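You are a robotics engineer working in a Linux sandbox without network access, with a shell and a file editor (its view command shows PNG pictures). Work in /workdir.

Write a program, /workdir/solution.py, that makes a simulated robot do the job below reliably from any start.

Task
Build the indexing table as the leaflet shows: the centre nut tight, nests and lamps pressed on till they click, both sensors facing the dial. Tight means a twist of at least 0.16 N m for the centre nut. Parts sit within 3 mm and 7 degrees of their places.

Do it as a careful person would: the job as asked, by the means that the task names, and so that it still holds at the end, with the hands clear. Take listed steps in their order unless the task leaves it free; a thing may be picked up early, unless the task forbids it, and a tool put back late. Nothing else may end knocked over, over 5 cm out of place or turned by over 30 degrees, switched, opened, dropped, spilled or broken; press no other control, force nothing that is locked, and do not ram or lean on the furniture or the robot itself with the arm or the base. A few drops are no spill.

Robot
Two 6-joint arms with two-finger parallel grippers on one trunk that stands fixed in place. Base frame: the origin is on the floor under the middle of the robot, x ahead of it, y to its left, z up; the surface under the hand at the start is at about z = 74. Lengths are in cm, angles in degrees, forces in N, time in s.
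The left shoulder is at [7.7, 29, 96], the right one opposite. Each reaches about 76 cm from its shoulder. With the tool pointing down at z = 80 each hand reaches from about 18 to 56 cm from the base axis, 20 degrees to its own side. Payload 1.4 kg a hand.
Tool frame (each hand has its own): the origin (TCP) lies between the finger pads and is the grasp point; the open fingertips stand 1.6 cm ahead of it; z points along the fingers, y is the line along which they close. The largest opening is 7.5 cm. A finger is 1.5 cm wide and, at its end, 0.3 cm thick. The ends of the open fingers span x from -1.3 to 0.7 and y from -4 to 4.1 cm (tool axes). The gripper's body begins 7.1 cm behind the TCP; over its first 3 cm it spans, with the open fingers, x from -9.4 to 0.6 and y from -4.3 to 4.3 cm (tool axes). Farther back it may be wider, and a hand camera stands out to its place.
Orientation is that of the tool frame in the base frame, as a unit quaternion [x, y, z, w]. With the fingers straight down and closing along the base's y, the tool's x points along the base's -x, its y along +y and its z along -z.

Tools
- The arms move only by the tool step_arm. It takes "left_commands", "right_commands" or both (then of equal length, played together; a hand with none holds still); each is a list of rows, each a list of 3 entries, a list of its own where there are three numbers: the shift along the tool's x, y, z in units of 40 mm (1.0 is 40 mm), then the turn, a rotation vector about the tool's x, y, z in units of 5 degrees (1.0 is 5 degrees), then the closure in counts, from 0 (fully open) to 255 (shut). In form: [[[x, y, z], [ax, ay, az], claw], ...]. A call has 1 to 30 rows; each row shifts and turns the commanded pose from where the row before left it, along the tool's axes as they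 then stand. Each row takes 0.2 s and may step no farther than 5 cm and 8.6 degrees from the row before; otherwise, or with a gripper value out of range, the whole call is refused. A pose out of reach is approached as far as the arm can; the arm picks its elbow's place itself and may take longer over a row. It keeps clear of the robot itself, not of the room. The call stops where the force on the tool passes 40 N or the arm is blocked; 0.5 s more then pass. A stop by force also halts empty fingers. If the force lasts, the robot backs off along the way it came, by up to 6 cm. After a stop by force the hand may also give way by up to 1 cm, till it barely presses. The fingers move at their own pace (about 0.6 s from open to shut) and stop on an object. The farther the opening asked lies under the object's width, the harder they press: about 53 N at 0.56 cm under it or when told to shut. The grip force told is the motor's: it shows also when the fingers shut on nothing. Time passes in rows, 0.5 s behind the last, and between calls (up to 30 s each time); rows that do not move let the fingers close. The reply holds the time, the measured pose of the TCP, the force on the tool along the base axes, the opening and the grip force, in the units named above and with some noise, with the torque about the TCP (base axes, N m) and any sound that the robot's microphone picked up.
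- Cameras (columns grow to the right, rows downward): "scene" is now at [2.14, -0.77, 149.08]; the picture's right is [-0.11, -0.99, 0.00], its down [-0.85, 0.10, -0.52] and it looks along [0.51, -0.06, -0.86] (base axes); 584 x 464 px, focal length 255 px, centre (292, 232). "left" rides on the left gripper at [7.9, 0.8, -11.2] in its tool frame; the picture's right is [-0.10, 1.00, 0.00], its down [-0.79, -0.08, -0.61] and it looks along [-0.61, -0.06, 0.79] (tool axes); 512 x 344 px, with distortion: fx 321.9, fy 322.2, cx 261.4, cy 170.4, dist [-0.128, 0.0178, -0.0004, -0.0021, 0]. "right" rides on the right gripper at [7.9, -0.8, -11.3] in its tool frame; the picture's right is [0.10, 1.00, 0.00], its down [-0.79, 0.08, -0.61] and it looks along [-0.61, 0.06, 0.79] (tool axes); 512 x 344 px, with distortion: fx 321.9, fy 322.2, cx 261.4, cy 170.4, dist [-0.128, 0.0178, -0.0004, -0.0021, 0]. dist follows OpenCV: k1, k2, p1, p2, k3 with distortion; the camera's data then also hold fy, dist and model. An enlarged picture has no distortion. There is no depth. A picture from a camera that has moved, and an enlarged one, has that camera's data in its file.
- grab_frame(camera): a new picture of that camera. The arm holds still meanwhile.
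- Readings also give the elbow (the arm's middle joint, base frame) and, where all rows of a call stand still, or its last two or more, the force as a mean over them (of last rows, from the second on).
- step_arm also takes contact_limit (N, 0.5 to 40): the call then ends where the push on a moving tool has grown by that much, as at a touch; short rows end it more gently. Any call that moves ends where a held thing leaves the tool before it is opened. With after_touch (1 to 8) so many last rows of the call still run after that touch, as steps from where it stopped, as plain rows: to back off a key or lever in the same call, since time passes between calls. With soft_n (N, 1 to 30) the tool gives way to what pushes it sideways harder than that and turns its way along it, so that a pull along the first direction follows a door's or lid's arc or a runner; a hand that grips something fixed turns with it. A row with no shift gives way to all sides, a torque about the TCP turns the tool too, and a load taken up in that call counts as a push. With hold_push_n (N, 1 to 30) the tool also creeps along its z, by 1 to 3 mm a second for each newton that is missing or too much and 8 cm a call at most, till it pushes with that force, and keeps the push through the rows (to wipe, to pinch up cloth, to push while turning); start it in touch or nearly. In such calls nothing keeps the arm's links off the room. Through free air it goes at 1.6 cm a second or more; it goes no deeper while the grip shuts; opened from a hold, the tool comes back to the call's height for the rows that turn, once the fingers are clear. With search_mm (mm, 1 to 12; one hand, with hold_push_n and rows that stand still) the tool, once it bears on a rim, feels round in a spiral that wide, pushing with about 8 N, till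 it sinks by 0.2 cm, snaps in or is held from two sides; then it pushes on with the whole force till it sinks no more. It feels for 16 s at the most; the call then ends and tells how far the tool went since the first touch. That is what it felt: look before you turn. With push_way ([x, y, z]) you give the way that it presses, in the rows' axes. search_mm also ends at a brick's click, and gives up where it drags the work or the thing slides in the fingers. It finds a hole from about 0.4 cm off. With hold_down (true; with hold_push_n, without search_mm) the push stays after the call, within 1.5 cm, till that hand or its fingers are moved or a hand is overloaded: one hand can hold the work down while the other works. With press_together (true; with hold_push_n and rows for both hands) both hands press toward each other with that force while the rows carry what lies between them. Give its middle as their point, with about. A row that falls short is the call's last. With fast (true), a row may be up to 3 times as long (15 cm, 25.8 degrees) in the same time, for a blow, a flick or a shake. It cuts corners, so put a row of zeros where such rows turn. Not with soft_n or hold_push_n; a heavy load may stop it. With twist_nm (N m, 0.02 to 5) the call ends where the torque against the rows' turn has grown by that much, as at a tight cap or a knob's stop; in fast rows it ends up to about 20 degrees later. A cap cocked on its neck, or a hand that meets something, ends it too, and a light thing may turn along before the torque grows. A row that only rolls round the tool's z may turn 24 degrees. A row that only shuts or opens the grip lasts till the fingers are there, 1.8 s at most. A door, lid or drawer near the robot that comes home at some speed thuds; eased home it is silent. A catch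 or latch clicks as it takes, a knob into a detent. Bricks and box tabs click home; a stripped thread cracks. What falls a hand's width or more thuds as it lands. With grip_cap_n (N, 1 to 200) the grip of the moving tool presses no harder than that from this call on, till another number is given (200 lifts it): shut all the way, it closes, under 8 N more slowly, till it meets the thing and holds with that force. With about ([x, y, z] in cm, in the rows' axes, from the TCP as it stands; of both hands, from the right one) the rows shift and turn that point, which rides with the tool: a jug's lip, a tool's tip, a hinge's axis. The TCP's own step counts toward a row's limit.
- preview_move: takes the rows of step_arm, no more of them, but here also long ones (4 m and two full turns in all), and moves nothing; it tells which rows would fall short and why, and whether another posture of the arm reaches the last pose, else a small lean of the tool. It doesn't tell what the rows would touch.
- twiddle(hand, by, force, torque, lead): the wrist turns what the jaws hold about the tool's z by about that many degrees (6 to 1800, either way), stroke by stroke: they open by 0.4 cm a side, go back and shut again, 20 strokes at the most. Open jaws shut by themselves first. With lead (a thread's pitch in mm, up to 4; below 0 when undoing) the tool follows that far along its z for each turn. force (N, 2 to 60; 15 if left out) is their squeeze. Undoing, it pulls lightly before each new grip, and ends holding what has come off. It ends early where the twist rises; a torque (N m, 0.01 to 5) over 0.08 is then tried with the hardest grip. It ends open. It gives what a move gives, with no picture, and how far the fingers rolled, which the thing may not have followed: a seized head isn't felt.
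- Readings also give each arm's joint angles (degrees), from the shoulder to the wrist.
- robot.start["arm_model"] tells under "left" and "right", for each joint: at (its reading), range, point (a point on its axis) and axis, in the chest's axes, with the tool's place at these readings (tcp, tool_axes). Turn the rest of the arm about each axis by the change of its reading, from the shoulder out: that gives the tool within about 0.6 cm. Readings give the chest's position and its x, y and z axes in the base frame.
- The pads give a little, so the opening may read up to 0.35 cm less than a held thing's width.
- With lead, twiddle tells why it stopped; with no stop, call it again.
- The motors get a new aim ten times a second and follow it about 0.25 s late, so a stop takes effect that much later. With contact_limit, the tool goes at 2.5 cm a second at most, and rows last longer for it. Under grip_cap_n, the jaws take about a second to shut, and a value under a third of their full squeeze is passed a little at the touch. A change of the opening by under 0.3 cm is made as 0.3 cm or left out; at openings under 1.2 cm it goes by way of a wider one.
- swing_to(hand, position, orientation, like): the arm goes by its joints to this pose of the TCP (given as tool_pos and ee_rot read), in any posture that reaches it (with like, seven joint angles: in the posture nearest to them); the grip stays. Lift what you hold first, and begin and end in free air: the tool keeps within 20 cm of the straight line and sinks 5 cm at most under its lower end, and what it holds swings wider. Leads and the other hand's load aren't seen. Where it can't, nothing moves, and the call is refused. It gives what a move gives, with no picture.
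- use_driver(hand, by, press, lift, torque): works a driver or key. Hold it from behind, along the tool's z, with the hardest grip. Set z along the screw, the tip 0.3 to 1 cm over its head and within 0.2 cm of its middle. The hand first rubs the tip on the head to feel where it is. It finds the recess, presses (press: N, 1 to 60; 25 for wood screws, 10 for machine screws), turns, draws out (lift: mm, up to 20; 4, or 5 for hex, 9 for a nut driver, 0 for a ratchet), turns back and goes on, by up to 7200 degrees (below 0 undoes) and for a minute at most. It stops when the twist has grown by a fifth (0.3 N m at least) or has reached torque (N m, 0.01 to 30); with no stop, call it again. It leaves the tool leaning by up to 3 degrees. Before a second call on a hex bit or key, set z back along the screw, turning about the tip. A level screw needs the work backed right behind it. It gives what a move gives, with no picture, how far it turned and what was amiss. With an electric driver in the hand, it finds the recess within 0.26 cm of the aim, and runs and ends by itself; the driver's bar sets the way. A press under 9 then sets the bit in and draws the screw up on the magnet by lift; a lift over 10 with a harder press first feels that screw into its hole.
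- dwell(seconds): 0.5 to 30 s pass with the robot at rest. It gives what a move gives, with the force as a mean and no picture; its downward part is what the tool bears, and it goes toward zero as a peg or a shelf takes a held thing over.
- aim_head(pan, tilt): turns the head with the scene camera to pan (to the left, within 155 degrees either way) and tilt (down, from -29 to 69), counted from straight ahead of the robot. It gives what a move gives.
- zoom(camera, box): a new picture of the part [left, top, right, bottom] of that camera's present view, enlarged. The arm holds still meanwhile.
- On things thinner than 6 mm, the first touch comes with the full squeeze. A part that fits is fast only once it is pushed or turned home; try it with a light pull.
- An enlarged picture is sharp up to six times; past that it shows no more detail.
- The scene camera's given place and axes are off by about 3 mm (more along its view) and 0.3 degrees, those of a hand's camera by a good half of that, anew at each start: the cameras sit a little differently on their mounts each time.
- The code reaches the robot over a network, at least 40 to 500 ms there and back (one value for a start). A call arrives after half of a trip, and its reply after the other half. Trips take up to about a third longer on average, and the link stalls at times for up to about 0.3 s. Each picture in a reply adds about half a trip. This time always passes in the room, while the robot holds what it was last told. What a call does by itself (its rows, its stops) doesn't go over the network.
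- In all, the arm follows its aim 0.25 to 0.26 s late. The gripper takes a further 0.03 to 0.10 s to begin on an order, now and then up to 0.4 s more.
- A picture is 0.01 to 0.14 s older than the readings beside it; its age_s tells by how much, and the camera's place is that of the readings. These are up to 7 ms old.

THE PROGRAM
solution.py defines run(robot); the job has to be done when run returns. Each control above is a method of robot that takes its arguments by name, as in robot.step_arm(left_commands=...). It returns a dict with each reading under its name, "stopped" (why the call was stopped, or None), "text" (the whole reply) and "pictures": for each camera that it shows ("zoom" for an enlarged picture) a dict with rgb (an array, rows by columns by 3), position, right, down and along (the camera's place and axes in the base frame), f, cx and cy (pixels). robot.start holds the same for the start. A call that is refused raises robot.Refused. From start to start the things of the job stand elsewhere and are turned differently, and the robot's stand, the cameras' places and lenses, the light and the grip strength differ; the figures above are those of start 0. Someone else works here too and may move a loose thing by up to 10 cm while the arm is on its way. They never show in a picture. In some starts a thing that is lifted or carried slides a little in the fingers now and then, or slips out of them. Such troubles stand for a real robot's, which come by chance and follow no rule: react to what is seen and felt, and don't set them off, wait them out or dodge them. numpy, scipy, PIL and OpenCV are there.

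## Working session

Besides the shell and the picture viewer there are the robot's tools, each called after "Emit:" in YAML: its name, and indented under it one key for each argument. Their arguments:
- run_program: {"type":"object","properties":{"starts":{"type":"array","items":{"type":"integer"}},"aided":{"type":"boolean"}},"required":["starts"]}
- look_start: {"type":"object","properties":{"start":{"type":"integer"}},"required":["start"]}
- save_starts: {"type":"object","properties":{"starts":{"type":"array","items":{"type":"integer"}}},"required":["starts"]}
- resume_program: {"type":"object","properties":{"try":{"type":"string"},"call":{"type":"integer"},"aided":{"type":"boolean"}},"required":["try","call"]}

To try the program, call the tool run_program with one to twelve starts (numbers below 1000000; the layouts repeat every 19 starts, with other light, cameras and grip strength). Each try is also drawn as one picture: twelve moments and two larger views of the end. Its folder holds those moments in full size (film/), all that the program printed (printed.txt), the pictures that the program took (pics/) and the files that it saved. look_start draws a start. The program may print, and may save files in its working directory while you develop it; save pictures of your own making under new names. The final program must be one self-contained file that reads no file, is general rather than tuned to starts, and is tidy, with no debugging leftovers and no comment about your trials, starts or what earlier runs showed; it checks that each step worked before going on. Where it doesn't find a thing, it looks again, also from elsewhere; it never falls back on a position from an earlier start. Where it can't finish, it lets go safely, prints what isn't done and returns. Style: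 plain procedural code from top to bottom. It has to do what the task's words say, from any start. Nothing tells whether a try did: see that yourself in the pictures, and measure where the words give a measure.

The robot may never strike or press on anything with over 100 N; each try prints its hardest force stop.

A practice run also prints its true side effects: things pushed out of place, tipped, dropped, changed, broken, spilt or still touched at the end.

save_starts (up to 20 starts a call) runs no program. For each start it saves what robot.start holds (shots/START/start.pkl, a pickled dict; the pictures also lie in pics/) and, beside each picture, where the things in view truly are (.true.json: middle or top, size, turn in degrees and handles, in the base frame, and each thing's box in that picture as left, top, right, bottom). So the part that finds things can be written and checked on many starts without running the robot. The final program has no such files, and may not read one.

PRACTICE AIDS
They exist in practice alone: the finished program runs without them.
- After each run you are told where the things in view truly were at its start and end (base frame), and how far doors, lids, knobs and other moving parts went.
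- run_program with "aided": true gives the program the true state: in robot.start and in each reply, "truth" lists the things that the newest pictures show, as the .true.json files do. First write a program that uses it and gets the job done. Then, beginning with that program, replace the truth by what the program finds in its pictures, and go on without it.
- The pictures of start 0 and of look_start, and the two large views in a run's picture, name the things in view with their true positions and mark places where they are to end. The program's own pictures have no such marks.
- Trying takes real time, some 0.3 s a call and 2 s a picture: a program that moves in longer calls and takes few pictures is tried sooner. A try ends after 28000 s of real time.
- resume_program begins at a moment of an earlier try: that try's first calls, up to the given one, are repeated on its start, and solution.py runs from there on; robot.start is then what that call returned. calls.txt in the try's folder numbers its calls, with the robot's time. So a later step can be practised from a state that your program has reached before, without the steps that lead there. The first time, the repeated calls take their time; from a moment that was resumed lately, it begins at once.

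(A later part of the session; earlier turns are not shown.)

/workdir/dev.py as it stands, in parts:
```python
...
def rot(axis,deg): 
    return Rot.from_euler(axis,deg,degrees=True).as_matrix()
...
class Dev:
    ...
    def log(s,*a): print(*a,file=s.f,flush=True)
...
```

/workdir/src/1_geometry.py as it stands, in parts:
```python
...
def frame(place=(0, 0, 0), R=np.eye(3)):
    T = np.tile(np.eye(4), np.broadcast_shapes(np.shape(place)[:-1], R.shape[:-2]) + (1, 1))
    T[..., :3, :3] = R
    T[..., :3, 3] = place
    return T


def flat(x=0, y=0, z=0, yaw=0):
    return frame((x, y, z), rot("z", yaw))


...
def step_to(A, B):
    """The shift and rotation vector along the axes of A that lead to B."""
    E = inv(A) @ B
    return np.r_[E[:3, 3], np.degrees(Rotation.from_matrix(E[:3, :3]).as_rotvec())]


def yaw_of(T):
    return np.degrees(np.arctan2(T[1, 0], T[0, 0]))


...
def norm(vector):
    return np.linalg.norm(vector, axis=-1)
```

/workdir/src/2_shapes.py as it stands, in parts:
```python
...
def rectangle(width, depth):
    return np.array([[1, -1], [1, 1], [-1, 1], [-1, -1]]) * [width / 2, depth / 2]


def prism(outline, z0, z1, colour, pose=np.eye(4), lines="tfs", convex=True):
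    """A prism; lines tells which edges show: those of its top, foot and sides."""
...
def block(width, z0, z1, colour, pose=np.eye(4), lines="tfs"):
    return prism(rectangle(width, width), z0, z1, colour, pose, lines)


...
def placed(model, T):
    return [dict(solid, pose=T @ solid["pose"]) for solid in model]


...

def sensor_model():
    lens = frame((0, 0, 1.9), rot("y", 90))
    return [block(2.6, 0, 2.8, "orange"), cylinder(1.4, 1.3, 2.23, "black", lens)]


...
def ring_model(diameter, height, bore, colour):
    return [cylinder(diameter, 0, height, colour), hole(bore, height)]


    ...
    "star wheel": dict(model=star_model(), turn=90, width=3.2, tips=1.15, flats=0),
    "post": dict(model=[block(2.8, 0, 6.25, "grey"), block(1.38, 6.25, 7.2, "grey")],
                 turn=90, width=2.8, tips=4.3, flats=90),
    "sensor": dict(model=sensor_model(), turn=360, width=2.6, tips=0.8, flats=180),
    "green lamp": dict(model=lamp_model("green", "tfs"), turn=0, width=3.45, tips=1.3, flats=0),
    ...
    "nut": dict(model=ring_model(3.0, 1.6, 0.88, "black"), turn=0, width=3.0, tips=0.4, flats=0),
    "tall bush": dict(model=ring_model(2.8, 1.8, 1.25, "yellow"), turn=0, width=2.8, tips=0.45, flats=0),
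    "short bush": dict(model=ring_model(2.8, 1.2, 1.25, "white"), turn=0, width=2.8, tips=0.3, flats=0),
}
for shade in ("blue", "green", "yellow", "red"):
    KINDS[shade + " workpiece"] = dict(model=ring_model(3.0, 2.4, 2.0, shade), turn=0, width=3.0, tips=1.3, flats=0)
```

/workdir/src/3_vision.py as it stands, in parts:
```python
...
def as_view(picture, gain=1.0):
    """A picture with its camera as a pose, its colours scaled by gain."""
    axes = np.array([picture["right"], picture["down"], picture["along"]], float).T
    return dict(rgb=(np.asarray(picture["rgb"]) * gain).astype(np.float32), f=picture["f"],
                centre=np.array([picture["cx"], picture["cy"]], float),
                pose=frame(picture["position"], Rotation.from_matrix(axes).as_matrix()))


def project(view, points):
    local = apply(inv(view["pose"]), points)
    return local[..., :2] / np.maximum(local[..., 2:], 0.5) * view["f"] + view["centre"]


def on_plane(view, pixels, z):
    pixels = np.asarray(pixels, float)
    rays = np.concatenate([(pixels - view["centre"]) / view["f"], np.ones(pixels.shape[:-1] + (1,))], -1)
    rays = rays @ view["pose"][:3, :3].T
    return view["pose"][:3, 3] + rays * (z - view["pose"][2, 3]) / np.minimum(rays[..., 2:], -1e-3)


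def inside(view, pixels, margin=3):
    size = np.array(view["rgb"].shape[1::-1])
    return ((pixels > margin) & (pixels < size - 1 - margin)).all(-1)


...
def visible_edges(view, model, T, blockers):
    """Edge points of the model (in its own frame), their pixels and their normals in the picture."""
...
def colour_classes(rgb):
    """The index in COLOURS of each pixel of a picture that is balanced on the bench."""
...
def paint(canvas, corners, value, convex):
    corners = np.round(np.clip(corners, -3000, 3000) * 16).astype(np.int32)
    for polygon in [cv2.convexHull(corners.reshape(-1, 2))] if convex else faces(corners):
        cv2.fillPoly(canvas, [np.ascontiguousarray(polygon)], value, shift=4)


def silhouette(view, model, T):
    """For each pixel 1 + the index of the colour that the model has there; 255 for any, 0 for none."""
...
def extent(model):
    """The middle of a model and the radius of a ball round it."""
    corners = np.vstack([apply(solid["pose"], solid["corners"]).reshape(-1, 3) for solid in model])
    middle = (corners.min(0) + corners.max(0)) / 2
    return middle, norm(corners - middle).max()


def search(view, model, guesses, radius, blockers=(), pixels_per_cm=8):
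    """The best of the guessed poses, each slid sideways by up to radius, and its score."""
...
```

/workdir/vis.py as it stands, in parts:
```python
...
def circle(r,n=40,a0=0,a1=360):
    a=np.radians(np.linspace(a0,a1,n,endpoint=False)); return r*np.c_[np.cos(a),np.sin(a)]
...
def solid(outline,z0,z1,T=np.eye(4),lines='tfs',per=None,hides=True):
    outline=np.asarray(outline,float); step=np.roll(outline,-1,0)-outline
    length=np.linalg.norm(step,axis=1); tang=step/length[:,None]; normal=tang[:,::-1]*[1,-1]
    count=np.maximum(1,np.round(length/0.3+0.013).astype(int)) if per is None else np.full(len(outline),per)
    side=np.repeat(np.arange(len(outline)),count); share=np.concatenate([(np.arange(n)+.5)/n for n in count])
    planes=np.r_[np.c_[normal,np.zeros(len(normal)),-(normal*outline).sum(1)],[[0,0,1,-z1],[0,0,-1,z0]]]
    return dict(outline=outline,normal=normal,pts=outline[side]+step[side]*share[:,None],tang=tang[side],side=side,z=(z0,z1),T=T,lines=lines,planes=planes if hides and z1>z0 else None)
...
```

```bash
cd /workdir && cat > src/4_survey.py <<'E'

# ---------------------------------------------------------------- surveying the bench

LEAFLET = [prism(rectangle(29.7, 42.0), -0.5, 0, "grey", frame((0, 0, 0.3), rot("y", -59)) @ flat(14.85), "t")]


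def bench_gain(view):
    """Factors that give the bench top its standard colour."""
    x, y = np.meshgrid(np.arange(30, 70.0), np.arange(-55, 55.0))
    pixels = project(view, np.c_[x.ravel(), y.ravel(), np.full(x.size, BENCH_Z)])
    columns, rows = pixels[inside(view, pixels)].astype(int).T
    return BENCH_RGB / np.median(view["rgb"][rows, columns], 0)


def stitched(views):
    """One view from enlarged pieces of the same picture."""
    centre = np.max([view["centre"] for view in views], 0)
    corners = [np.round(centre - view["centre"]).astype(int) for view in views]
    height, width = views[0]["rgb"].shape[:2]
    rgb = np.zeros((*(np.max(corners, 0)[::-1] + (height, width)), 3), np.float32)
    for view, (left, top) in zip(views, corners):
        rgb[top:top + height, left:left + width] = view["rgb"]
    return dict(rgb=rgb, f=views[0]["f"], centre=centre, pose=views[0]["pose"])


def find_base(view):
    guesses = [flat(46, 0, PLATE_Z, yaw) for yaw in range(-20, 21, 4)]
    pose, _ = search(view, BASE, guesses, 24, pixels_per_cm=2.5)
    pose, _ = search(view, BASE, [pose @ flat(yaw=yaw) for yaw in (-2, -1, 0, 1, 2)], 2, pixels_per_cm=5)
    return fit(view, BASE, pose, (2, 2, 1, 0.3, 0.3, 3), reaches=(12, 8, 5, 3, 3))


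def find_leaflet(view, base):
    guesses = [base @ flat(27, 0, -PLATE_HEIGHT, yaw) for yaw in range(-20, 21, 2)]
    pose, _ = search(view, LEAFLET, guesses, 16, placed(BASE, base), pixels_per_cm=2.5)
    return fit(view, LEAFLET, pose, (2, 2, 0.3, 0.3, 2, 3))


def find_bench(view):
    """The outline of the bench top."""
    x, y = np.meshgrid(np.arange(10, 86, 0.5), np.arange(-90, 90, 0.5))
    points = np.dstack([x, y, np.full(x.shape, BENCH_Z)])
    rgb = cv2.remap(view["rgb"], project(view, points).astype(np.float32), None, cv2.INTER_LINEAR)
    chroma = np.log((rgb + 1) / BENCH_RGB)
    alike = (np.ptp(chroma, axis=2) < 0.11) & (np.abs(chroma[..., 1]) < 0.33)
    alike = cv2.morphologyEx(alike.astype(np.uint8), cv2.MORPH_OPEN, np.ones((7, 7), np.uint8))
    _, labels, stats, _ = cv2.connectedComponentsWithStats(alike)
    large = 1 + np.flatnonzero(stats[1:, cv2.CC_STAT_AREA] > 0.25 * stats[1:, cv2.CC_STAT_AREA].max())
    return cv2.convexHull(points[np.isin(labels, large)][:, :2].astype(np.float32))[:, 0]


def colour_spots(view, mask):
    """The pixels deepest inside the patches of a mask, a part's width apart."""
    depth = cv2.distanceTransform(cv2.medianBlur(mask.astype(np.uint8), 5), cv2.DIST_L2, 3)
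    pixels_per_cm = view["f"] / 85
    spots = []
    while depth.max() > 0.28 * pixels_per_cm and len(spots) < 30:
        row, column = np.unravel_index(depth.argmax(), depth.shape)
        spots.append((column, row))
        cv2.circle(depth, (int(column), int(row)), int(depth.max() * 1.2 + 1.5 * pixels_per_cm), 0, -1)
    return spots


def main_colour(kind):
    return next(solid["colour"] for solid in KINDS[kind]["model"] if solid["colour"] != "black" or "lamp" not in kind)


def yaws_of(kind, step=10):
    return np.arange(0, KINDS[kind]["turn"] or step, step)


def locate(view, kind, guesses, radius, blockers):
    """Searches near the guesses for a part that stands there; gives its fit and a score."""
    model = KINDS[kind]["model"]
    pose, _ = search(view, model, guesses, radius, blockers)
    spread = (0.5, 0.5, 0.03, 0.1, 0.1, 8 if KINDS[kind]["turn"] else 0.01)
    found = fit(view, model, pose, spread, blockers)
    found["score"] = search(view, model, [found["pose"]], 0.15, blockers)[1]
    return found


def find_parts(view, wanted, bench, fixed):
    """Finds on the bench as many of each kind as are wanted; gives a list of (kind, pose)."""
    free = np.zeros(view["rgb"].shape[:2], np.uint8)
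    paint(free, project(view, np.array([np.c_[bench, np.full(len(bench), BENCH_Z)]] * 2)), 1, True)
    free = (free > 0) & (cv2.dilate(silhouette(view, fixed, np.eye(4)), np.ones((7, 7), np.uint8)) == 0)
    classes = colour_classes(cv2.GaussianBlur(view["rgb"], (0, 0), 1.0))
    parts, blockers = [], list(fixed)
    for kind in (kind for kind in KINDS if kind in wanted):
        model = KINDS[kind]["model"]
        middle, size = extent(model)
        shades = [COLOURS.index(c) for c in (("grey", "white") if main_colour(kind) == "grey" else [main_colour(kind)])]
        height = 5.5 if kind == "post" else middle[2]
        found = []
        for spot in colour_spots(view, free & np.isin(classes, shades)):
            x, y, _ = on_plane(view, spot, BENCH_Z + height)
            guesses = [flat(x, y, BENCH_Z, yaw) for yaw in yaws_of(kind)]
            found.append(locate(view, kind, guesses, 0.5 * size + 0.5, blockers))
        taken = []
        for best in sorted(found, key=lambda f: -f["score"]):
            apart = all(norm(best["pose"][:2, 3] - pose[:2, 3]) > 2.5 for pose in taken)
            if apart and len(taken) < wanted.count(kind) and best["score"] > 0.6:
                taken.append(best["pose"])
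                parts.append((kind, best["pose"], best["score"], best["share"]))
                blockers += placed(model, best["pose"])
                free &= cv2.dilate(silhouette(view, model, best["pose"]), np.ones((5, 5), np.uint8)) == 0
        parts.append(("next " + kind, None, max([0] + [f["score"] for f in found if all(norm(f["pose"][:2, 3] - p[:2, 3]) > 2.5 for p in taken)]), 0))
    return parts

E
cat > lib.py <<'E'
import glob,pickle,time,os
for f in sorted(glob.glob('/workdir/src/[1-8]_*.py')): exec(compile(open(f).read(),f,'exec'))
np.set_printoptions(precision=2,suppress=True,linewidth=170)
def draw(view,items,sc=1,blockers=()):
    im=cv2.resize(np.clip(view['rgb'][:,:,::-1],0,255).astype(np.uint8),None,fx=sc,fy=sc,interpolation=cv2.INTER_CUBIC)
    for (model,T),col in zip(items,[(0,255,255),(255,0,255),(0,255,0),(0,128,255)]*19):
        X,u,n=visible_edges(view,model,T,blockers)
        for x,y in (u+.5)*sc-.5: cv2.circle(im,(int(x*16),int(y*16)),10,col,-1,cv2.LINE_AA,4)
    return im
def sheet(ims,cols,fn='v/a.png',sc=1):
    h=max(i.shape[0] for i in ims); w=max(i.shape[1] for i in ims); M=np.zeros((-(-len(ims)//cols)*h,cols*w,3),np.uint8)
    for k,i in enumerate(ims): r,c=divmod(k,cols); M[r*h:r*h+i.shape[0],c*w:c*w+i.shape[1]]=i
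    cv2.imwrite(fn,cv2.resize(M,None,fx=sc,fy=sc,interpolation=cv2.INTER_AREA))
E
cat > t4.py <<'E'
from lib import *
import sys
W=list(KINDS)+['nest']*3+['post','sensor']
out={}
for s in map(int,sys.argv[1:]):
    d=glob.glob(f'runs/0[01][09]_start{s}')[0]
    P=pickle.load(open(d+'/pics.pkl','rb')); tr=pickle.load(open(d+'/truth.pkl','rb')); t0=time.time()
    g=bench_gain(as_view(P[0])); wide=as_view(P[0],g); v=stitched([as_view(p,g) for p in P if p['tag']=='tile'])
    b=find_base(v); base=flat(*b['pose'][:2,3],PLATE_Z,yaw_of(b['pose'])); E=base@inv(b['pose'])
    for w in(wide,v): w['pose']=E@w['pose']
    lf=find_leaflet(wide,base); bench=find_bench(wide); t1=time.time()
    parts=find_parts(v,W,bench,placed(BASE,base)+placed(LEAFLET,lf['pose']))
    real=[p for p in parts if p[1] is not None]
    errs=[]
    for t in tr:
        errs.append(min((p[1]@flat(1.0 if p[0]=='crank' else .45 if p[0]=='sensor' else 0))[:2,3]-t['centre'][:2] for p in real) if 0 else sorted([(p[1]@flat(1.0 if p[0]=='crank' else .45 if p[0]=='sensor' else 0))[:2,3]-t['centre'][:2] for p in real],key=norm)[0])
    errs=np.array(errs)
    print(s,'base',step_to(np.eye(4),b['pose']),round(b['share'],2),'leaf',lf['pose'][:2,3],round(lf['share'],2),'bench',bench.min(0),bench.max(0),'n',len(real),'err',errs.mean(0),norm(errs-errs.mean(0)).max().round(2),'t %.1f %.1f'%(t1-t0,time.time()-t1))
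    print('   low',[(p[0],round(p[2],2),round(p[3],2)) for p in sorted(real,key=lambda p:p[2])[:3]],'next',[(p[0][5:],round(p[2],2)) for p in sorted([p for p in parts if p[1] is None],key=lambda p:-p[2])[:3]])
    pickle.dump(dict(base=base,leaflet=lf['pose'],bench=bench,parts=[p[:2] for p in real]),open(f'shots/lay{s}.pkl','wb'))
sheet([draw(v,[(KINDS[p[0]]['model'],p[1]) for p in real]+[(BASE,base),(LEAFLET,lf['pose'])])],1,sc=.8)
E
python3 t4.py 0 1 2
```

```text
0 base [45.66  1.97 76.48 -0.02 -0.03  0.15] 0.85 leaf [73.22 -3.92] 0.94 bench [ 27.  -64.5] [85.5 65. ] n 18 err [-0.15  0.04] 9.87 t 0.6 3.9
   low [('sensor', 0.9, np.float64(0.87)), ('star wheel', 0.92, np.float64(0.92)), ('sensor', 0.93, np.float64(0.8))] next [('tall bush', 0.97), ('red lamp', 0.77), ('nest', 0.77)]
1 base [45.71 12.07 76.29  0.05  0.09  0.16] 0.81 leaf [71.09  8.32] 0.88 bench [ 26.5 -54.5] [85.5 75. ] n 18 err [-1.23  0.42] 14.92 t 0.5 4.0
   low [('nut', 0.92, np.float64(0.84)), ('sensor', 0.92, np.float64(0.9)), ('star wheel', 0.93, np.float64(0.89))] next [('tall bush', 0.92), ('red lamp', 0.78), ('nest', 0.77)]
2 base [50.84 -3.31 76.52 -0.04 -0.02 -0.2 ] 0.83 leaf [77.76  3.64] 0.9 bench [ 32.  -69.5] [85.5 59.5] n 18 err [-0.37  0.75] 12.46 t 0.5 4.2
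   low [('sensor', 0.88, np.float64(0.88)), ('short bush', 0.89, np.float64(0.91)), ('star wheel', 0.91, np.float64(0.89))] next [('tall bush', 0.88), ('nest', 0.74), ('red lamp', 0.72)]
```

```bash
cd /workdir && sed -i "s/^    pickle.dump(dict(base/    if len(real)<20: print([(p[0],round(p[2],2)) for p in parts])\n&/" t4.py && python3 t4.py 0
```

```text
0 base [45.66  1.97 76.48 -0.02 -0.03  0.15] 0.85 leaf [73.22 -3.92] 0.94 bench [ 27.  -64.5] [85.5 65. ] n 18 err [-0.15  0.04] 9.87 t 0.6 3.8
   low [('sensor', 0.9, np.float64(0.87)), ('star wheel', 0.92, np.float64(0.92)), ('sensor', 0.93, np.float64(0.8))] next [('tall bush', 0.97), ('red lamp', 0.77), ('nest', 0.77)]
[('dial', 0.96), ('next dial', 0.19), ('crank', 1.05), ('next crank', 0.31), ('star wheel', 0.92), ('next star wheel', 0.29), ('next post', 0.55), ('sensor', 0.93), ('sensor', 0.9), ('next sensor', 0), ('green lamp', 0.98), ('next green lamp', 0.58), ('red lamp', 1.1), ('next red lamp', 0.77), ('nest', 1.1), ('nest', 1.09), ('nest', 1.07), ('nest', 1.07), ('next nest', 0.77), ('nut', 0.95), ('next nut', 0), ('tall bush', 1.03), ('next tall bush', 0.97), ('short bush', 1.01), ('next short bush', 0), ('blue workpiece', 1.01), ('next blue workpiece', 0), ('green workpiece', 1.02), ('next green workpiece', 0), ('yellow workpiece', 1.09), ('next yellow workpiece', 0), ('red workpiece', 1.08), ('next red workpiece', 0)]
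```

View /workdir/v/a.png

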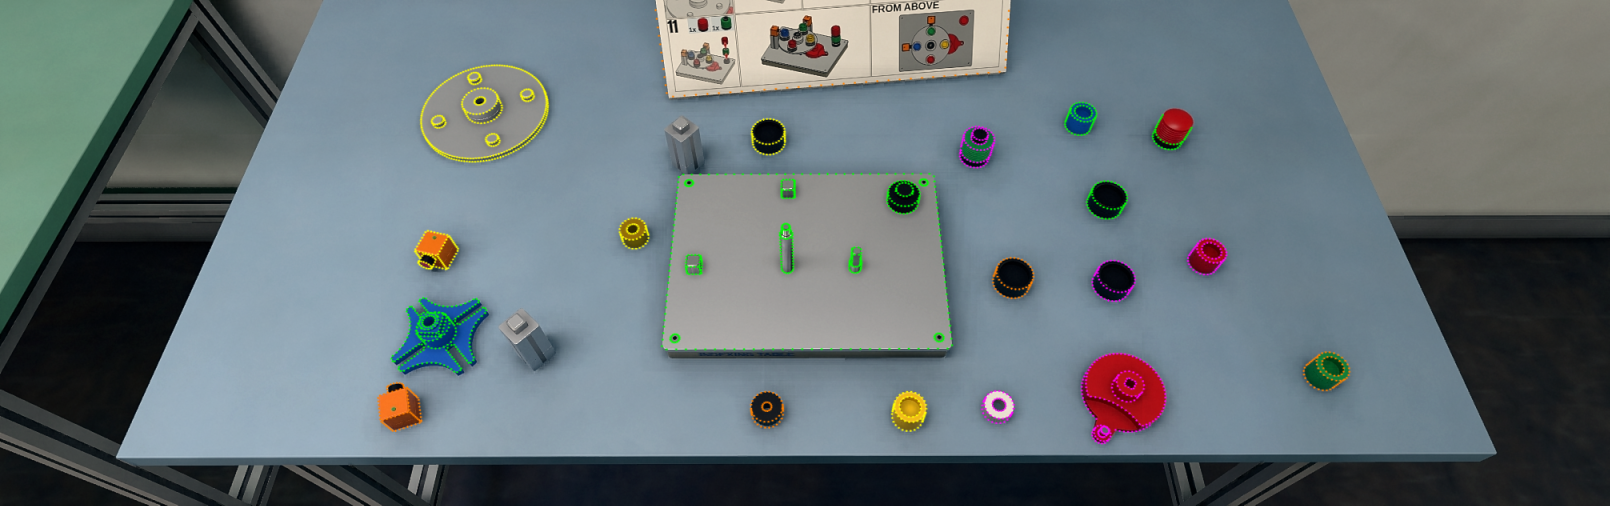

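```bash
cd /workdir && python3 - <<'E'
s=open('src/2_shapes.py').read()
s=s.replace('''    "post": dict(model=[block(2.8, 0, 6.25, "grey"), block(1.38, 6.25, 7.2, "grey")],
                 turn=90, width=2.8, tips=4.3, flats=90),
''','''    "post": dict(model=post_model(), turn=90, width=2.8, tips=4.3, flats=90),
''')
s=s.replace('''def sensor_model():''','''def post_model():
    return [block(2.8, 0, 6.25, None), block(2.8, 6.25, 6.25, "grey", lines=""), block(1.38, 6.25, 7.2, None)]


def sensor_model():''')
a=s.index('    "tall bush": dict'); b=s.index('}\nfor shade')
s=s[:a]+'''    **{shade + " workpiece": dict(model=ring_model(3.0, 2.4, 2.0, shade), turn=0, width=3.0, tips=1.3, flats=0)
       for shade in ("blue", "green", "yellow", "red")},
'''+s[a:b]+'}\n\n'
open('src/2_shapes.py','w').write(s)
s=open('src/4_survey.py').read()
s=s.replace('''    return next(solid["colour"] for solid in KINDS[kind]["model"] if solid["colour"] != "black" or "lamp" not in kind)''','''    colours = [solid["colour"] for solid in KINDS[kind]["model"]]
    return next((colour for colour in colours if colour not in (None, "black")), "black")''')
open('src/4_survey.py','w').write(s)
E
sed -i "s/if len(real)<20: print.*/if len(real)<20: print('   MISSING',[k for k in set(W) if [p[0] for p in real].count(k)<W.count(k)])/; s/round(p\[3\],2)/float(round(p[3],2))/" t4.py
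python3 t4.py 0 1 2 3 4 5 6 7 8 9 > /tmp/a.txt & python3 t4.py 10 11 12 13 14 15 16 17 18 > /tmp/b.txt; wait; cat /tmp/a.txt /tmp/b.txt
```

```text
0 base [45.66  1.97 76.48 -0.02 -0.03  0.15] 0.85 leaf [73.22 -3.92] 0.94 bench [ 27.  -64.5] [85.5 65. ] n 20 err [-0.47 -0.  ] 0.21 t 0.6 4.0
   low [('post', 0.75, 0.88), ('post', 0.79, 0.89), ('sensor', 0.9, 0.87)] next [('red lamp', 0.77), ('nest', 0.77), ('yellow workpiece', 0.74)]
1 base [45.71 12.07 76.29  0.05  0.09  0.16] 0.81 leaf [71.09  8.32] 0.88 bench [ 26.5 -54.5] [85.5 75. ] n 20 err [-0.44  0.09] 0.23 t 0.5 4.8
   low [('post', 0.78, 0.83), ('post', 0.85, 0.87), ('nut', 0.92, 0.84)] next [('red lamp', 0.78), ('nest', 0.77), ('yellow workpiece', 0.75)]
2 base [50.84 -3.31 76.52 -0.04 -0.02 -0.2 ] 0.83 leaf [77.76  3.64] 0.9 bench [ 32.  -69.5] [85.5 59.5] n 20 err [-0.33 -0.28] 0.22 t 0.6 5.0
   low [('post', 0.76, 0.85), ('post', 0.8, 0.94), ('sensor', 0.88, 0.88)] next [('yellow workpiece', 0.75), ('nest', 0.74), ('red lamp', 0.72)]
3 base [45.72  7.18 76.33  0.05  0.11  0.22] 0.85 leaf [70.5  13.28] 0.88 bench [ 26.5 -59.5] [85.5 70.5] n 20 err [-0.44  0.19] 0.27 t 0.6 5.7
   low [('post', 0.77, 0.77), ('post', 0.83, 0.79), ('sensor', 0.9, 0.83)] next [('red lamp', 0.89), ('yellow workpiece', 0.73), ('nest', 0.7)]
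4 base [46.26 -3.32 76.01 -0.25 -0.11  0.18] 0.87 leaf [73.88 -6.34] 0.85 bench [ 27.5 -70. ] [85.5 59.5] n 20 err [ 0.13 -0.33] 0.31 t 0.6 4.2
   low [('post', 0.8, 0.89), ('post', 0.85, 0.78), ('star wheel', 0.89, 0.91)] next [('red lamp', 0.78), ('yellow workpiece', 0.78), ('nest', 0.67)]
5 base [46.34  1.73 76.89 -0.08 -0.13 -0.26] 0.81 leaf [73.81  3.33] 0.88 bench [ 27.5 -64.5] [85.5 64.5] n 20 err [ 0.2  -0.27] 0.27 t 0.5 5.6
   low [('post', 0.81, 0.89), ('post', 0.81, 0.84), ('sensor', 0.87, 0.87)] next [('red lamp', 0.81), ('yellow workpiece', 0.73), ('nest', 0.66)]
6 base [45.94 -7.63 76.7   0.01 -0.13  0.08] 0.88 leaf [ 70.58 -11.18] 0.9 bench [ 27.  -66.5] [85.5 55.5] n 18 err [-1.47  0.44] 19.02 t 0.5 5.2
   low [('nest', 0.74, 0.45), ('post', 0.78, 0.93), ('post', 0.79, 0.82)] next [('yellow workpiece', 0.77), ('red lamp', 0.74), ('post', 0.49)]
   MISSING ['green workpiece', 'nut']
7 base [45.45  2.61 76.6   0.1   0.14  0.24] 0.9 leaf [72.91  4.68] 0.88 bench [ 26.5 -64. ] [85.5 65.5] n 20 err [-0.68  0.64] 0.3 t 0.5 3.9
   low [('post', 0.77, 0.79), ('post', 0.82, 0.81), ('short bush', 0.87, 0.91)] next [('red lamp', 0.75), ('yellow workpiece', 0.73), ('nest', 0.66)]
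8 base [46.01  2.06 76.39  0.13  0.11 -0.11] 0.88 leaf [73.47 -1.87] 0.94 bench [ 27.  -64.5] [85.5 65. ] n 20 err [-0.13  0.08] 0.22 t 0.5 4.6
   low [('post', 0.82, 0.87), ('post', 0.85, 0.79), ('star wheel', 0.92, 0.91)] next [('yellow workpiece', 0.8), ('red lamp', 0.79), ('nest', 0.63)]
9 base [45.81 -3.13 75.73  0.01  0.15  0.21] 0.84 leaf [73.28  1.52] 0.99 bench [ 27.  -69.5] [85.5 60. ] n 20 err [-0.3 -0.1] 0.37 t 0.5 5.3
   low [('post', 0.79, 0.74), ('post', 0.79, 0.81), ('sensor', 0.87, 0.82)] next [('nest', 0.84), ('red lamp', 0.8), ('yellow workpiece', 0.8)]
10 base [46.25  2.04 76.16 -0.03  0.01  0.24] 0.76 leaf [70.51 -1.92] 0.92 bench [ 27.  -64.5] [85.5 65. ] n 20 err [0.1  0.06] 0.39 t 0.6 4.2
   low [('post', 0.77, 0.82), ('post', 0.78, 0.85), ('sensor', 0.85, 0.9)] next [('red lamp', 0.73), ('nest', 0.73), ('yellow workpiece', 0.72)]
11 base [46.37  2.17 76.73 -0.02 -0.24  0.04] 0.83 leaf [71.3  -8.81] 0.83 bench [ 27.5 -64. ] [85.5 65.5] n 20 err [0.25 0.18] 0.19 t 0.5 5.2
   low [('post', 0.86, 0.9), ('post', 0.86, 0.79), ('sensor', 0.86, 0.78)] next [('red lamp', 0.77), ('yellow workpiece', 0.72), ('nest', 0.72)]
12 base [45.86  2.32 76.56 -0.01  0.09  0.08] 0.75 leaf [70.01  4.23] 0.89 bench [ 27. -64.] [85.5 65.5] n 20 err [-0.29  0.32] 0.22 t 0.5 5.1
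   low [('post', 0.79, 0.86), ('post', 0.8, 0.83), ('star wheel', 0.86, 0.9)] next [('red lamp', 0.82), ('yellow workpiece', 0.75), ('nest', 0.74)]
13 base [46.08 11.71 76.93  0.05 -0.15 -0.06] 0.86 leaf [69.53 10.27] 0.85 bench [ 27.  -54.5] [85.5 74.5] n 20 err [-0.07 -0.32] 0.22 t 0.6 4.8
   low [('post', 0.81, 0.71), ('post', 0.82, 0.79), ('sensor', 0.9, 0.71)] next [('red lamp', 0.82), ('nest', 0.76), ('yellow workpiece', 0.73)]
14 base [45.76 12.73 76.61  0.09  0.02  0.43] 0.88 leaf [70.95 22.45] 0.89 bench [ 26.5 -54. ] [85.5 76. ] n 20 err [-0.41  0.74] 0.44 t 0.5 5.3
   low [('post', 0.84, 0.7), ('post', 0.86, 0.7), ('short bush', 0.89, 0.89)] next [('yellow workpiece', 0.81), ('red lamp', 0.79), ('nest', 0.68)]
15 base [45.85  1.5  76.56 -0.11  0.03  0.07] 0.87 leaf [68.11  8.97] 0.9 bench [ 27. -65.] [85.5 64.5] n 20 err [-0.28 -0.51] 0.28 t 0.5 5.6
   low [('post', 0.77, 0.86), ('post', 0.8, 0.85), ('star wheel', 0.91, 0.92)] next [('red lamp', 0.85), ('nest', 0.74), ('yellow workpiece', 0.73)]
16 base [51.66  7.08 76.12  0.   -0.08  0.  ] 0.83 leaf [78.03  1.19] 0.89 bench [ 33.  -59.5] [85.5 70. ] n 20 err [0.5  0.05] 0.19 t 0.6 4.6
   low [('post', 0.72, 0.81), ('post', 0.8, 0.86), ('sensor', 0.88, 0.84)] next [('red lamp', 0.83), ('yellow workpiece', 0.74), ('nest', 0.61)]
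17 base [46.15  2.08 76.51  0.16 -0.1  -0.28] 0.78 leaf [73.12  9.51] 0.94 bench [ 27. -64.] [85.5 65. ] n 20 err [0.05 0.11] 0.3 t 0.5 4.8
   low [('post', 0.78, 0.89), ('post', 0.81, 0.87), ('sensor', 0.9, 0.94)] next [('nest', 0.81), ('red lamp', 0.77), ('yellow workpiece', 0.76)]
18 base [40.81 17.32 76.99  0.03 -0.03 -0.13] 0.83 leaf [66.06 10.91] 0.97 bench [ 22. -49.] [85.5 80. ] n 20 err [-0.31  0.26] 0.26 t 0.5 4.5
   low [('post', 0.78, 0.8), ('post', 0.8, 0.85), ('sensor', 0.86, 0.82)] next [('red lamp', 0.83), ('yellow workpiece', 0.69), ('green lamp', 0.63)]
```

```bash
cd /workdir && python3 t4.py 6 >/dev/null
```

```text
(no output)
```

View /workdir/v/a.png

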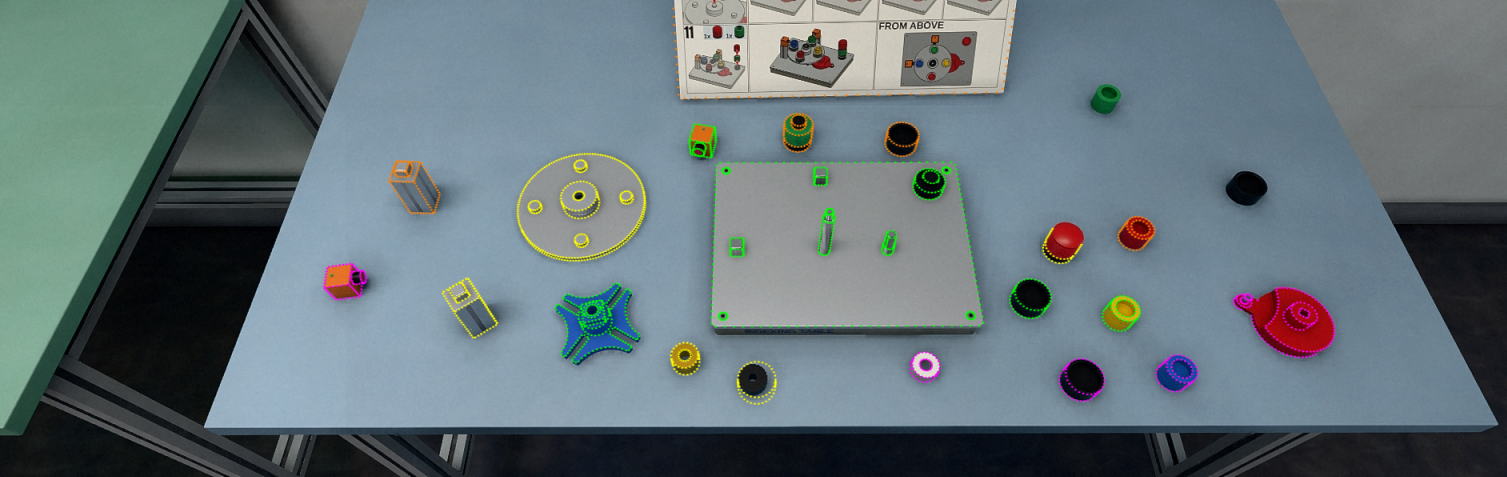

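```bash
cd /workdir && python3 - <<'E'
s=open('src/4_survey.py').read()
s=s.replace('''np.ones((7, 7), np.uint8))
    _, labels, stats, _ = cv2.connectedComponentsWithStats(alike)
    large = 1 + np.flatnonzero(stats[1:, cv2.CC_STAT_AREA] > 0.25 * stats[1:, cv2.CC_STAT_AREA].max())
    return cv2.convexHull(points[np.isin(labels, large)][:, :2].astype(np.float32))[:, 0]''','''np.ones((9, 9), np.uint8))
    top = points[alike > 0][:, :2]
    return cv2.boxPoints(cv2.minAreaRect(top.astype(np.float32))).astype(float)''')
s=s.replace('''0.15, blockers)[1]
''','''0.15, blockers)[1] + found["share"] - 1
''').replace('best["score"] > 0.6','best["score"] > 0.35')
open('src/4_survey.py','w').write(s)
E
sed -i "s/'base',step_to(np.eye(4),b\['pose'\]),round(b\['share'\],2),'leaf',lf\['pose'\]\[:2,3\],round(lf\['share'\],2),//; s/bench.min(0),bench.max(0)/bench.min(0)-base[:2,3],bench.max(0)-base[:2,3]/" t4.py
python3 t4.py 0 1 2 3 4 5 6 7 8 9 > /tmp/a.txt & python3 t4.py 10 11 12 13 14 15 16 17 18 > /tmp/b.txt; wait; cat /tmp/a.txt /tmp/b.txt | cut -c1-170
```

```text
0 bench [-18.66 -66.47] [39.84 63.03] n 20 err [-0.47 -0.  ] 0.21 t 0.6 4.0
   low [('post', np.float64(0.63), 0.88), ('post', np.float64(0.68), 0.89), ('sensor', np.float64(0.73), 0.8)] next [('red lamp', np.float64(0.29)), ('yellow workpiece', 
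1 bench [-19.21 -66.57] [39.79 62.93] n 20 err [-0.44  0.09] 0.23 t 0.5 3.9
   low [('post', np.float64(0.61), 0.83), ('post', np.float64(0.72), 0.87), ('nut', np.float64(0.75), 0.84)] next [('red lamp', np.float64(0.37)), ('nest', np.float64(0.2
2 bench [-18.84 -64.69] [34.66 62.81] n 20 err [-0.33 -0.28] 0.22 t 0.5 4.2
   low [('post', np.float64(0.62), 0.85), ('sensor', np.float64(0.7), 0.78), ('nut', np.float64(0.73), 0.77)] next [('red lamp', np.float64(0.41)), ('nest', np.float64(0.
3 bench [-19.25 -66.84] [40.38 63.36] n 20 err [-0.44  0.19] 0.27 t 0.4 4.8
   low [('post', np.float64(0.54), 0.77), ('post', np.float64(0.62), 0.79), ('sensor', np.float64(0.73), 0.83)] next [('red lamp', np.float64(0.59)), ('yellow workpiece',
4 bench [-18.76 -65.18] [39.24 62.82] n 20 err [ 0.13 -0.33] 0.31 t 0.5 3.8
   low [('post', np.float64(0.63), 0.78), ('post', np.float64(0.69), 0.89), ('nut', np.float64(0.73), 0.81)] next [('red lamp', np.float64(0.42)), ('yellow workpiece', np
5 bench [-18.84 -66.23] [39.16 62.77] n 20 err [ 0.2  -0.27] 0.27 t 0.5 5.0
   low [('post', np.float64(0.65), 0.84), ('post', np.float64(0.7), 0.89), ('sensor', np.float64(0.74), 0.87)] next [('red lamp', np.float64(0.48)), ('yellow workpiece', 
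6 bench [-18.94 -51.37] [39.56 63.13] n 20 err [-0.18  0.38] 0.25 t 0.4 5.0
   low [('post', np.float64(0.61), 0.82), ('sensor', np.float64(0.66), 0.76), ('post', np.float64(0.72), 0.94)] next [('red lamp', np.float64(0.35)), ('yellow workpiece',
7 bench [-18.95 -66.61] [40.05 62.89] n 20 err [-0.68  0.64] 0.3 t 0.5 3.7
   low [('post', np.float64(0.56), 0.79), ('sensor', np.float64(0.62), 0.7), ('post', np.float64(0.63), 0.81)] next [('yellow workpiece', np.float64(0.24)), ('red lamp', 
8 bench [-19.01 -66.56] [39.49 62.94] n 20 err [-0.13  0.08] 0.22 t 0.5 4.7
   low [('sensor', np.float64(0.58), 0.65), ('post', np.float64(0.65), 0.79), ('post', np.float64(0.69), 0.87)] next [('red lamp', np.float64(0.43)), ('yellow workpiece',
9 bench [-18.81 -66.37] [39.69 63.13] n 20 err [-0.3 -0.1] 0.37 t 0.5 5.3
   low [('post', np.float64(0.54), 0.75), ('post', np.float64(0.61), 0.81), ('sensor', np.float64(0.68), 0.82)] next [('nest', np.float64(0.39)), ('red lamp', np.float64(
10 bench [-19.25 -66.54] [39.25 62.96] n 20 err [0.1  0.06] 0.39 t 0.5 3.9
   low [('post', np.float64(0.6), 0.82), ('post', np.float64(0.63), 0.85), ('sensor', np.float64(0.73), 0.86)] next [('red lamp', np.float64(0.48)), ('nest', np.float64(0
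11 bench [-18.87 -64.67] [39.13 62.83] n 20 err [0.25 0.18] 0.19 t 0.5 4.2
   low [('sensor', np.float64(0.64), 0.78), ('post', np.float64(0.66), 0.79), ('post', np.float64(0.78), 0.92)] next [('red lamp', np.float64(0.52)), ('yellow workpiece',
12 bench [-18.86 -66.32] [39.64 63.18] n 20 err [-0.29  0.32] 0.22 t 0.5 4.4
   low [('sensor', np.float64(0.62), 0.72), ('post', np.float64(0.63), 0.83), ('nut', np.float64(0.65), 0.72)] next [('red lamp', np.float64(0.48)), ('nest', np.float64(0
13 bench [-18.58 -66.21] [39.42 62.79] n 20 err [-0.07 -0.32] 0.22 t 0.4 4.3
   low [('post', np.float64(0.51), 0.71), ('post', np.float64(0.6), 0.79), ('sensor', np.float64(0.61), 0.71)] next [('red lamp', np.float64(0.48)), ('yellow workpiece', 
14 bench [-19.26 -66.73] [39.74 63.27] n 20 err [-0.41  0.74] 0.44 t 0.5 5.0
   low [('post', np.float64(0.56), 0.7), ('post', np.float64(0.58), 0.75), ('sensor', np.float64(0.62), 0.72)] next [('red lamp', np.float64(0.37)), ('yellow workpiece', 
15 bench [-18.85 -66.5 ] [39.65 63.  ] n 20 err [-0.28 -0.51] 0.28 t 0.5 4.9
   low [('post', np.float64(0.63), 0.86), ('post', np.float64(0.67), 0.87), ('sensor', np.float64(0.79), 0.84)] next [('red lamp', np.float64(0.59)), ('nest', np.float64(
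16 bench [-18.66 -66.58] [33.84 62.92] n 20 err [0.5  0.05] 0.19 t 0.5 4.3
   low [('post', np.float64(0.53), 0.81), ('sensor', np.float64(0.6), 0.71), ('post', np.float64(0.66), 0.86)] next [('red lamp', np.float64(0.53)), ('yellow workpiece', 
17 bench [-19.3  -66.34] [39.51 63.21] n 20 err [0.05 0.11] 0.3 t 0.5 4.7
   low [('post', np.float64(0.67), 0.89), ('post', np.float64(0.69), 0.88), ('nut', np.float64(0.75), 0.82)] next [('red lamp', np.float64(0.5)), ('nest', np.float64(0.41
18 bench [-18.81 -66.32] [44.69 62.68] n 20 err [-0.31  0.26] 0.26 t 0.5 4.6
   low [('post', np.float64(0.59), 0.81), ('post', np.float64(0.65), 0.85), ('sensor', np.float64(0.68), 0.82)] next [('red lamp', np.float64(0.52)), ('yellow workpiece',
```

```bash
cd /workdir && python3 - <<'E'
s=open('src/4_survey.py').read()
a=s.index('def find_bench'); b=s.index('def colour_spots')
s=s[:a]+'''def find_bench(view, base):
    return search(view, BENCH, [base @ flat(13.5, -2, -PLATE_HEIGHT)], 15, pixels_per_cm=1.5)[0]


'''+s[b:]
s=s.replace('''LEAFLET = [''','''BENCH = [prism(rectangle(65, 130), 0, 0, "bench", lines="t")]
LEAFLET = [''')
s=s.replace('''    free = np.zeros(view["rgb"].shape[:2], np.uint8)
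    paint(free, project(view, np.array([np.c_[bench, np.full(len(bench), BENCH_Z)]] * 2)), 1, True)
    free = (free > 0) & (cv2.dilate(silhouette(view, fixed, np.eye(4)), np.ones((7, 7), np.uint8)) == 0)
''','''    free = silhouette(view, BENCH, bench) > 0
    free &= cv2.dilate(silhouette(view, fixed, np.eye(4)), np.ones((7, 7), np.uint8)) == 0
''')
open('src/4_survey.py','w').write(s)
E
sed -i "s/bench.min(0)-base\[:2,3\],bench.max(0)-base\[:2,3\]/(inv(base)@bench)[:2,3]/; s/find_bench(wide)/find_bench(wide,base)/; /^    print('   low'/d" t4.py
python3 t4.py 0 1 2 3 4 5 6 7 8 9 > /tmp/a.txt & python3 t4.py 10 11 12 13 14 15 16 17 18 > /tmp/b.txt; wait; cat /tmp/a.txt /tmp/b.txt | cut -c1-170; python3 a4.py
```

```text
0 bench [13.5 -2. ] n 20 err [-0.47 -0.  ] 0.21 t 0.7 4.6
1 bench [12.68 -2.05] n 20 err [-0.44  0.09] 0.23 t 0.6 5.9
2 bench [12.66 -1.98] n 20 err [-0.33 -0.28] 0.22 t 0.6 6.3
3 bench [13.5 -2. ] n 20 err [-0.44  0.19] 0.27 t 0.6 5.7
4 bench [13.5 -2. ] n 20 err [ 0.13 -0.33] 0.31 t 0.6 4.6
5 bench [13.5 -2. ] n 20 err [ 0.2  -0.27] 0.27 t 0.6 5.5
6 bench [13.5 -2. ] n 20 err [-0.18  0.38] 0.25 t 0.6 5.2
7 bench [13.5 -2. ] n 20 err [-0.68  0.64] 0.3 t 0.5 4.3
8 bench [12.67 -2.  ] n 20 err [-0.13  0.08] 0.22 t 0.6 5.5
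9 bench [12.68 -1.97] n 20 err [-0.3 -0.1] 0.37 t 0.5 6.9
10 bench [12.67 -2.  ] n 20 err [0.1  0.06] 0.39 t 0.6 6.5
11 bench [13.5 -2. ] n 20 err [0.25 0.18] 0.19 t 0.5 4.8
12 bench [13.5 -2. ] n 20 err [-0.29  0.32] 0.22 t 0.5 4.7
13 bench [13.5 -2. ] n 20 err [-0.07 -0.32] 0.22 t 0.6 5.3
14 bench [12.68 -2.04] n 20 err [-0.41  0.74] 0.44 t 0.6 8.1
15 bench [13.5 -2. ] n 20 err [-0.28 -0.51] 0.28 t 0.6 5.4
16 bench [12.65 -2.02] n 20 err [0.5  0.05] 0.19 t 0.6 7.0
17 bench [12.67 -1.34] n 20 err [0.05 0.11] 0.3 t 0.6 6.9
18 bench [13.5 -2. ] n 20 err [-0.31  0.26] 0.26 t 0.6 5.1
14 left 0 rms [0.07 0.19 0.06 0.47 0.12 0.17] off [ 0.58 -0.59  1.34  1.51  0.64  3.5 ] w [ 0.93  0.36 -0.15] cam [-0.29  0.09  0.15  0.05 -0.09 -0.  ]
14 left 1 rms [0.05 0.17 0.04 0.47 0.11 0.17] off [ 0.7  -0.3   0.99  1.57  0.63  3.61] bl [-0.15 -0.04  0.02 -0.   -0.03 -0.06]
14 left 2 rms [0.05 0.17 0.04 0.47 0.1  0.16] off [ 0.72 -0.46  0.68  2.02  0.62  3.63] g [-0.    0.18 -0.06  0.31  0.09  0.  ]
   lag [0.17 0.62 0.3  0.16 0.33 0.35] bias [-0.03  0.23 -0.42  0.21 -0.01 -0.04]
14 right 0 rms [0.2  0.15 0.25 0.58 0.28 0.45] off [ 0.68 -0.08 -0.2  -2.97  1.89 -0.85] w [-1.32  0.87 -0.4 ] cam [-0.4  -0.07  0.14 -0.05 -0.12  0.  ]
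14 right 1 rms [0.2  0.11 0.25 0.56 0.28 0.43] off [ 0.69  0.24 -0.38 -3.08  1.92 -0.84] bl [-0.17  0.    0.    0.   -0.07 -0.03]
14 right 2 rms [0.2  0.11 0.23 0.58 0.27 0.43] off [ 0.7   0.16 -0.81 -2.86  1.97 -0.83] g [-0.    0.16  0.31  0.   -0.05  0.  ]
   lag [0.23 0.7  0.04 0.18 0.19 0.21] bias [-0.14  0.26 -0.52  0.31  0.03  0.04]
3 left 0 rms [0.07 0.07 0.08 0.12 0.12 0.12] off [-0.16 -0.22  0.9   0.41 -0.97 -1.09] w [0.19 0.14 0.03] cam [-0.02  0.11  0.   -0.15 -0.07 -0.02]
3 left 1 rms [0.05 0.05 0.06 0.11 0.08 0.11] off [-0.12  0.1   0.47  0.54 -0.99 -1.07] bl [-0.15 -0.06 -0.01 -0.03 -0.07 -0.07]
3 left 2 rms [0.05 0.04 0.05 0.1  0.08 0.1 ] off [-0.09 -0.16  0.32  0.88 -1.   -1.04] g [-0.    0.21  0.04  0.23  0.06  0.  ]
   lag [0.19 0.77 0.31 0.26 0.27 0.29] bias [-0.03  0.16 -0.41  0.33 -0.05  0.02]
3 right 0 rms [0.05 0.07 0.07 0.09 0.07 0.1 ] off [ 0.5  -0.32  0.56 -1.74  1.79 -2.04] w [-0.86  0.53 -0.17] cam [-0.17  0.06  0.09 -0.29 -0.1  -0.01]
3 right 1 rms [0.03 0.03 0.05 0.06 0.07 0.07] off [ 0.54  0.04  0.12 -1.64  1.8  -1.99] bl [-0.12  0.01  0.03 -0.   -0.07 -0.05]
3 right 2 rms [0.03 0.02 0.04 0.06 0.05 0.07] off [ 0.53  0.13 -0.27 -1.51  1.84 -1.98] g [ 0.    0.12  0.39 -0.11 -0.04  0.  ]
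   lag [0.14 0.68 0.39 0.38 0.28 0.17] bias [ 0.    0.19 -0.38  0.35  0.06 -0.05]
7 left 0 rms [0.07 0.06 0.11 0.09 0.07 0.13] off [-0.28  0.25  0.03 -0.71 -2.12 -0.74] w [-0.9   0.29 -0.06] cam [-0.54  0.09 -0.1  -0.28 -0.21 -0.01]
7 left 1 rms [0.05 0.04 0.09 0.09 0.07 0.11] off [-0.31  0.36  0.02 -0.81 -2.13 -0.78] bl [-0.14  0.05  0.03 -0.01 -0.02 -0.05]
7 left 2 rms [0.05 0.03 0.07 0.1  0.07 0.1 ] off [-0.29  0.36 -0.17 -0.72 -2.14 -0.76] g [ 0.    0.19  0.41 -0.21  0.13  0.  ]
   lag [ 0.17  0.42  0.02 -0.01  0.36  0.35] bias [-0.05  0.18 -0.24  0.1  -0.12  0.09]
7 right 0 rms [0.07 0.07 0.11 0.08 0.11 0.16] off [-0.13 -0.02  0.5  -0.89 -0.41 -5.93] w [-0.74  0.82  0.  ] cam [-0.43  0.02  0.29 -0.14 -0.14 -0.01]
7 right 1 rms [0.04 0.04 0.1  0.07 0.11 0.12] off [ 0.14  0.04 -0.1  -0.35 -0.37 -5.64] bl [-0.13  0.09  0.07 -0.03 -0.04 -0.08]
7 right 2 rms [0.05 0.04 0.08 0.07 0.11 0.12] off [ 0.14  0.22 -0.35 -0.42 -0.32 -5.64] g [ 0.    0.34  0.38 -0.08 -0.    0.  ]
   lag [0.15 0.59 0.24 0.23 0.25 0.28] bias [-0.1   0.03 -0.06 -0.06  0.04 -0.03]
```

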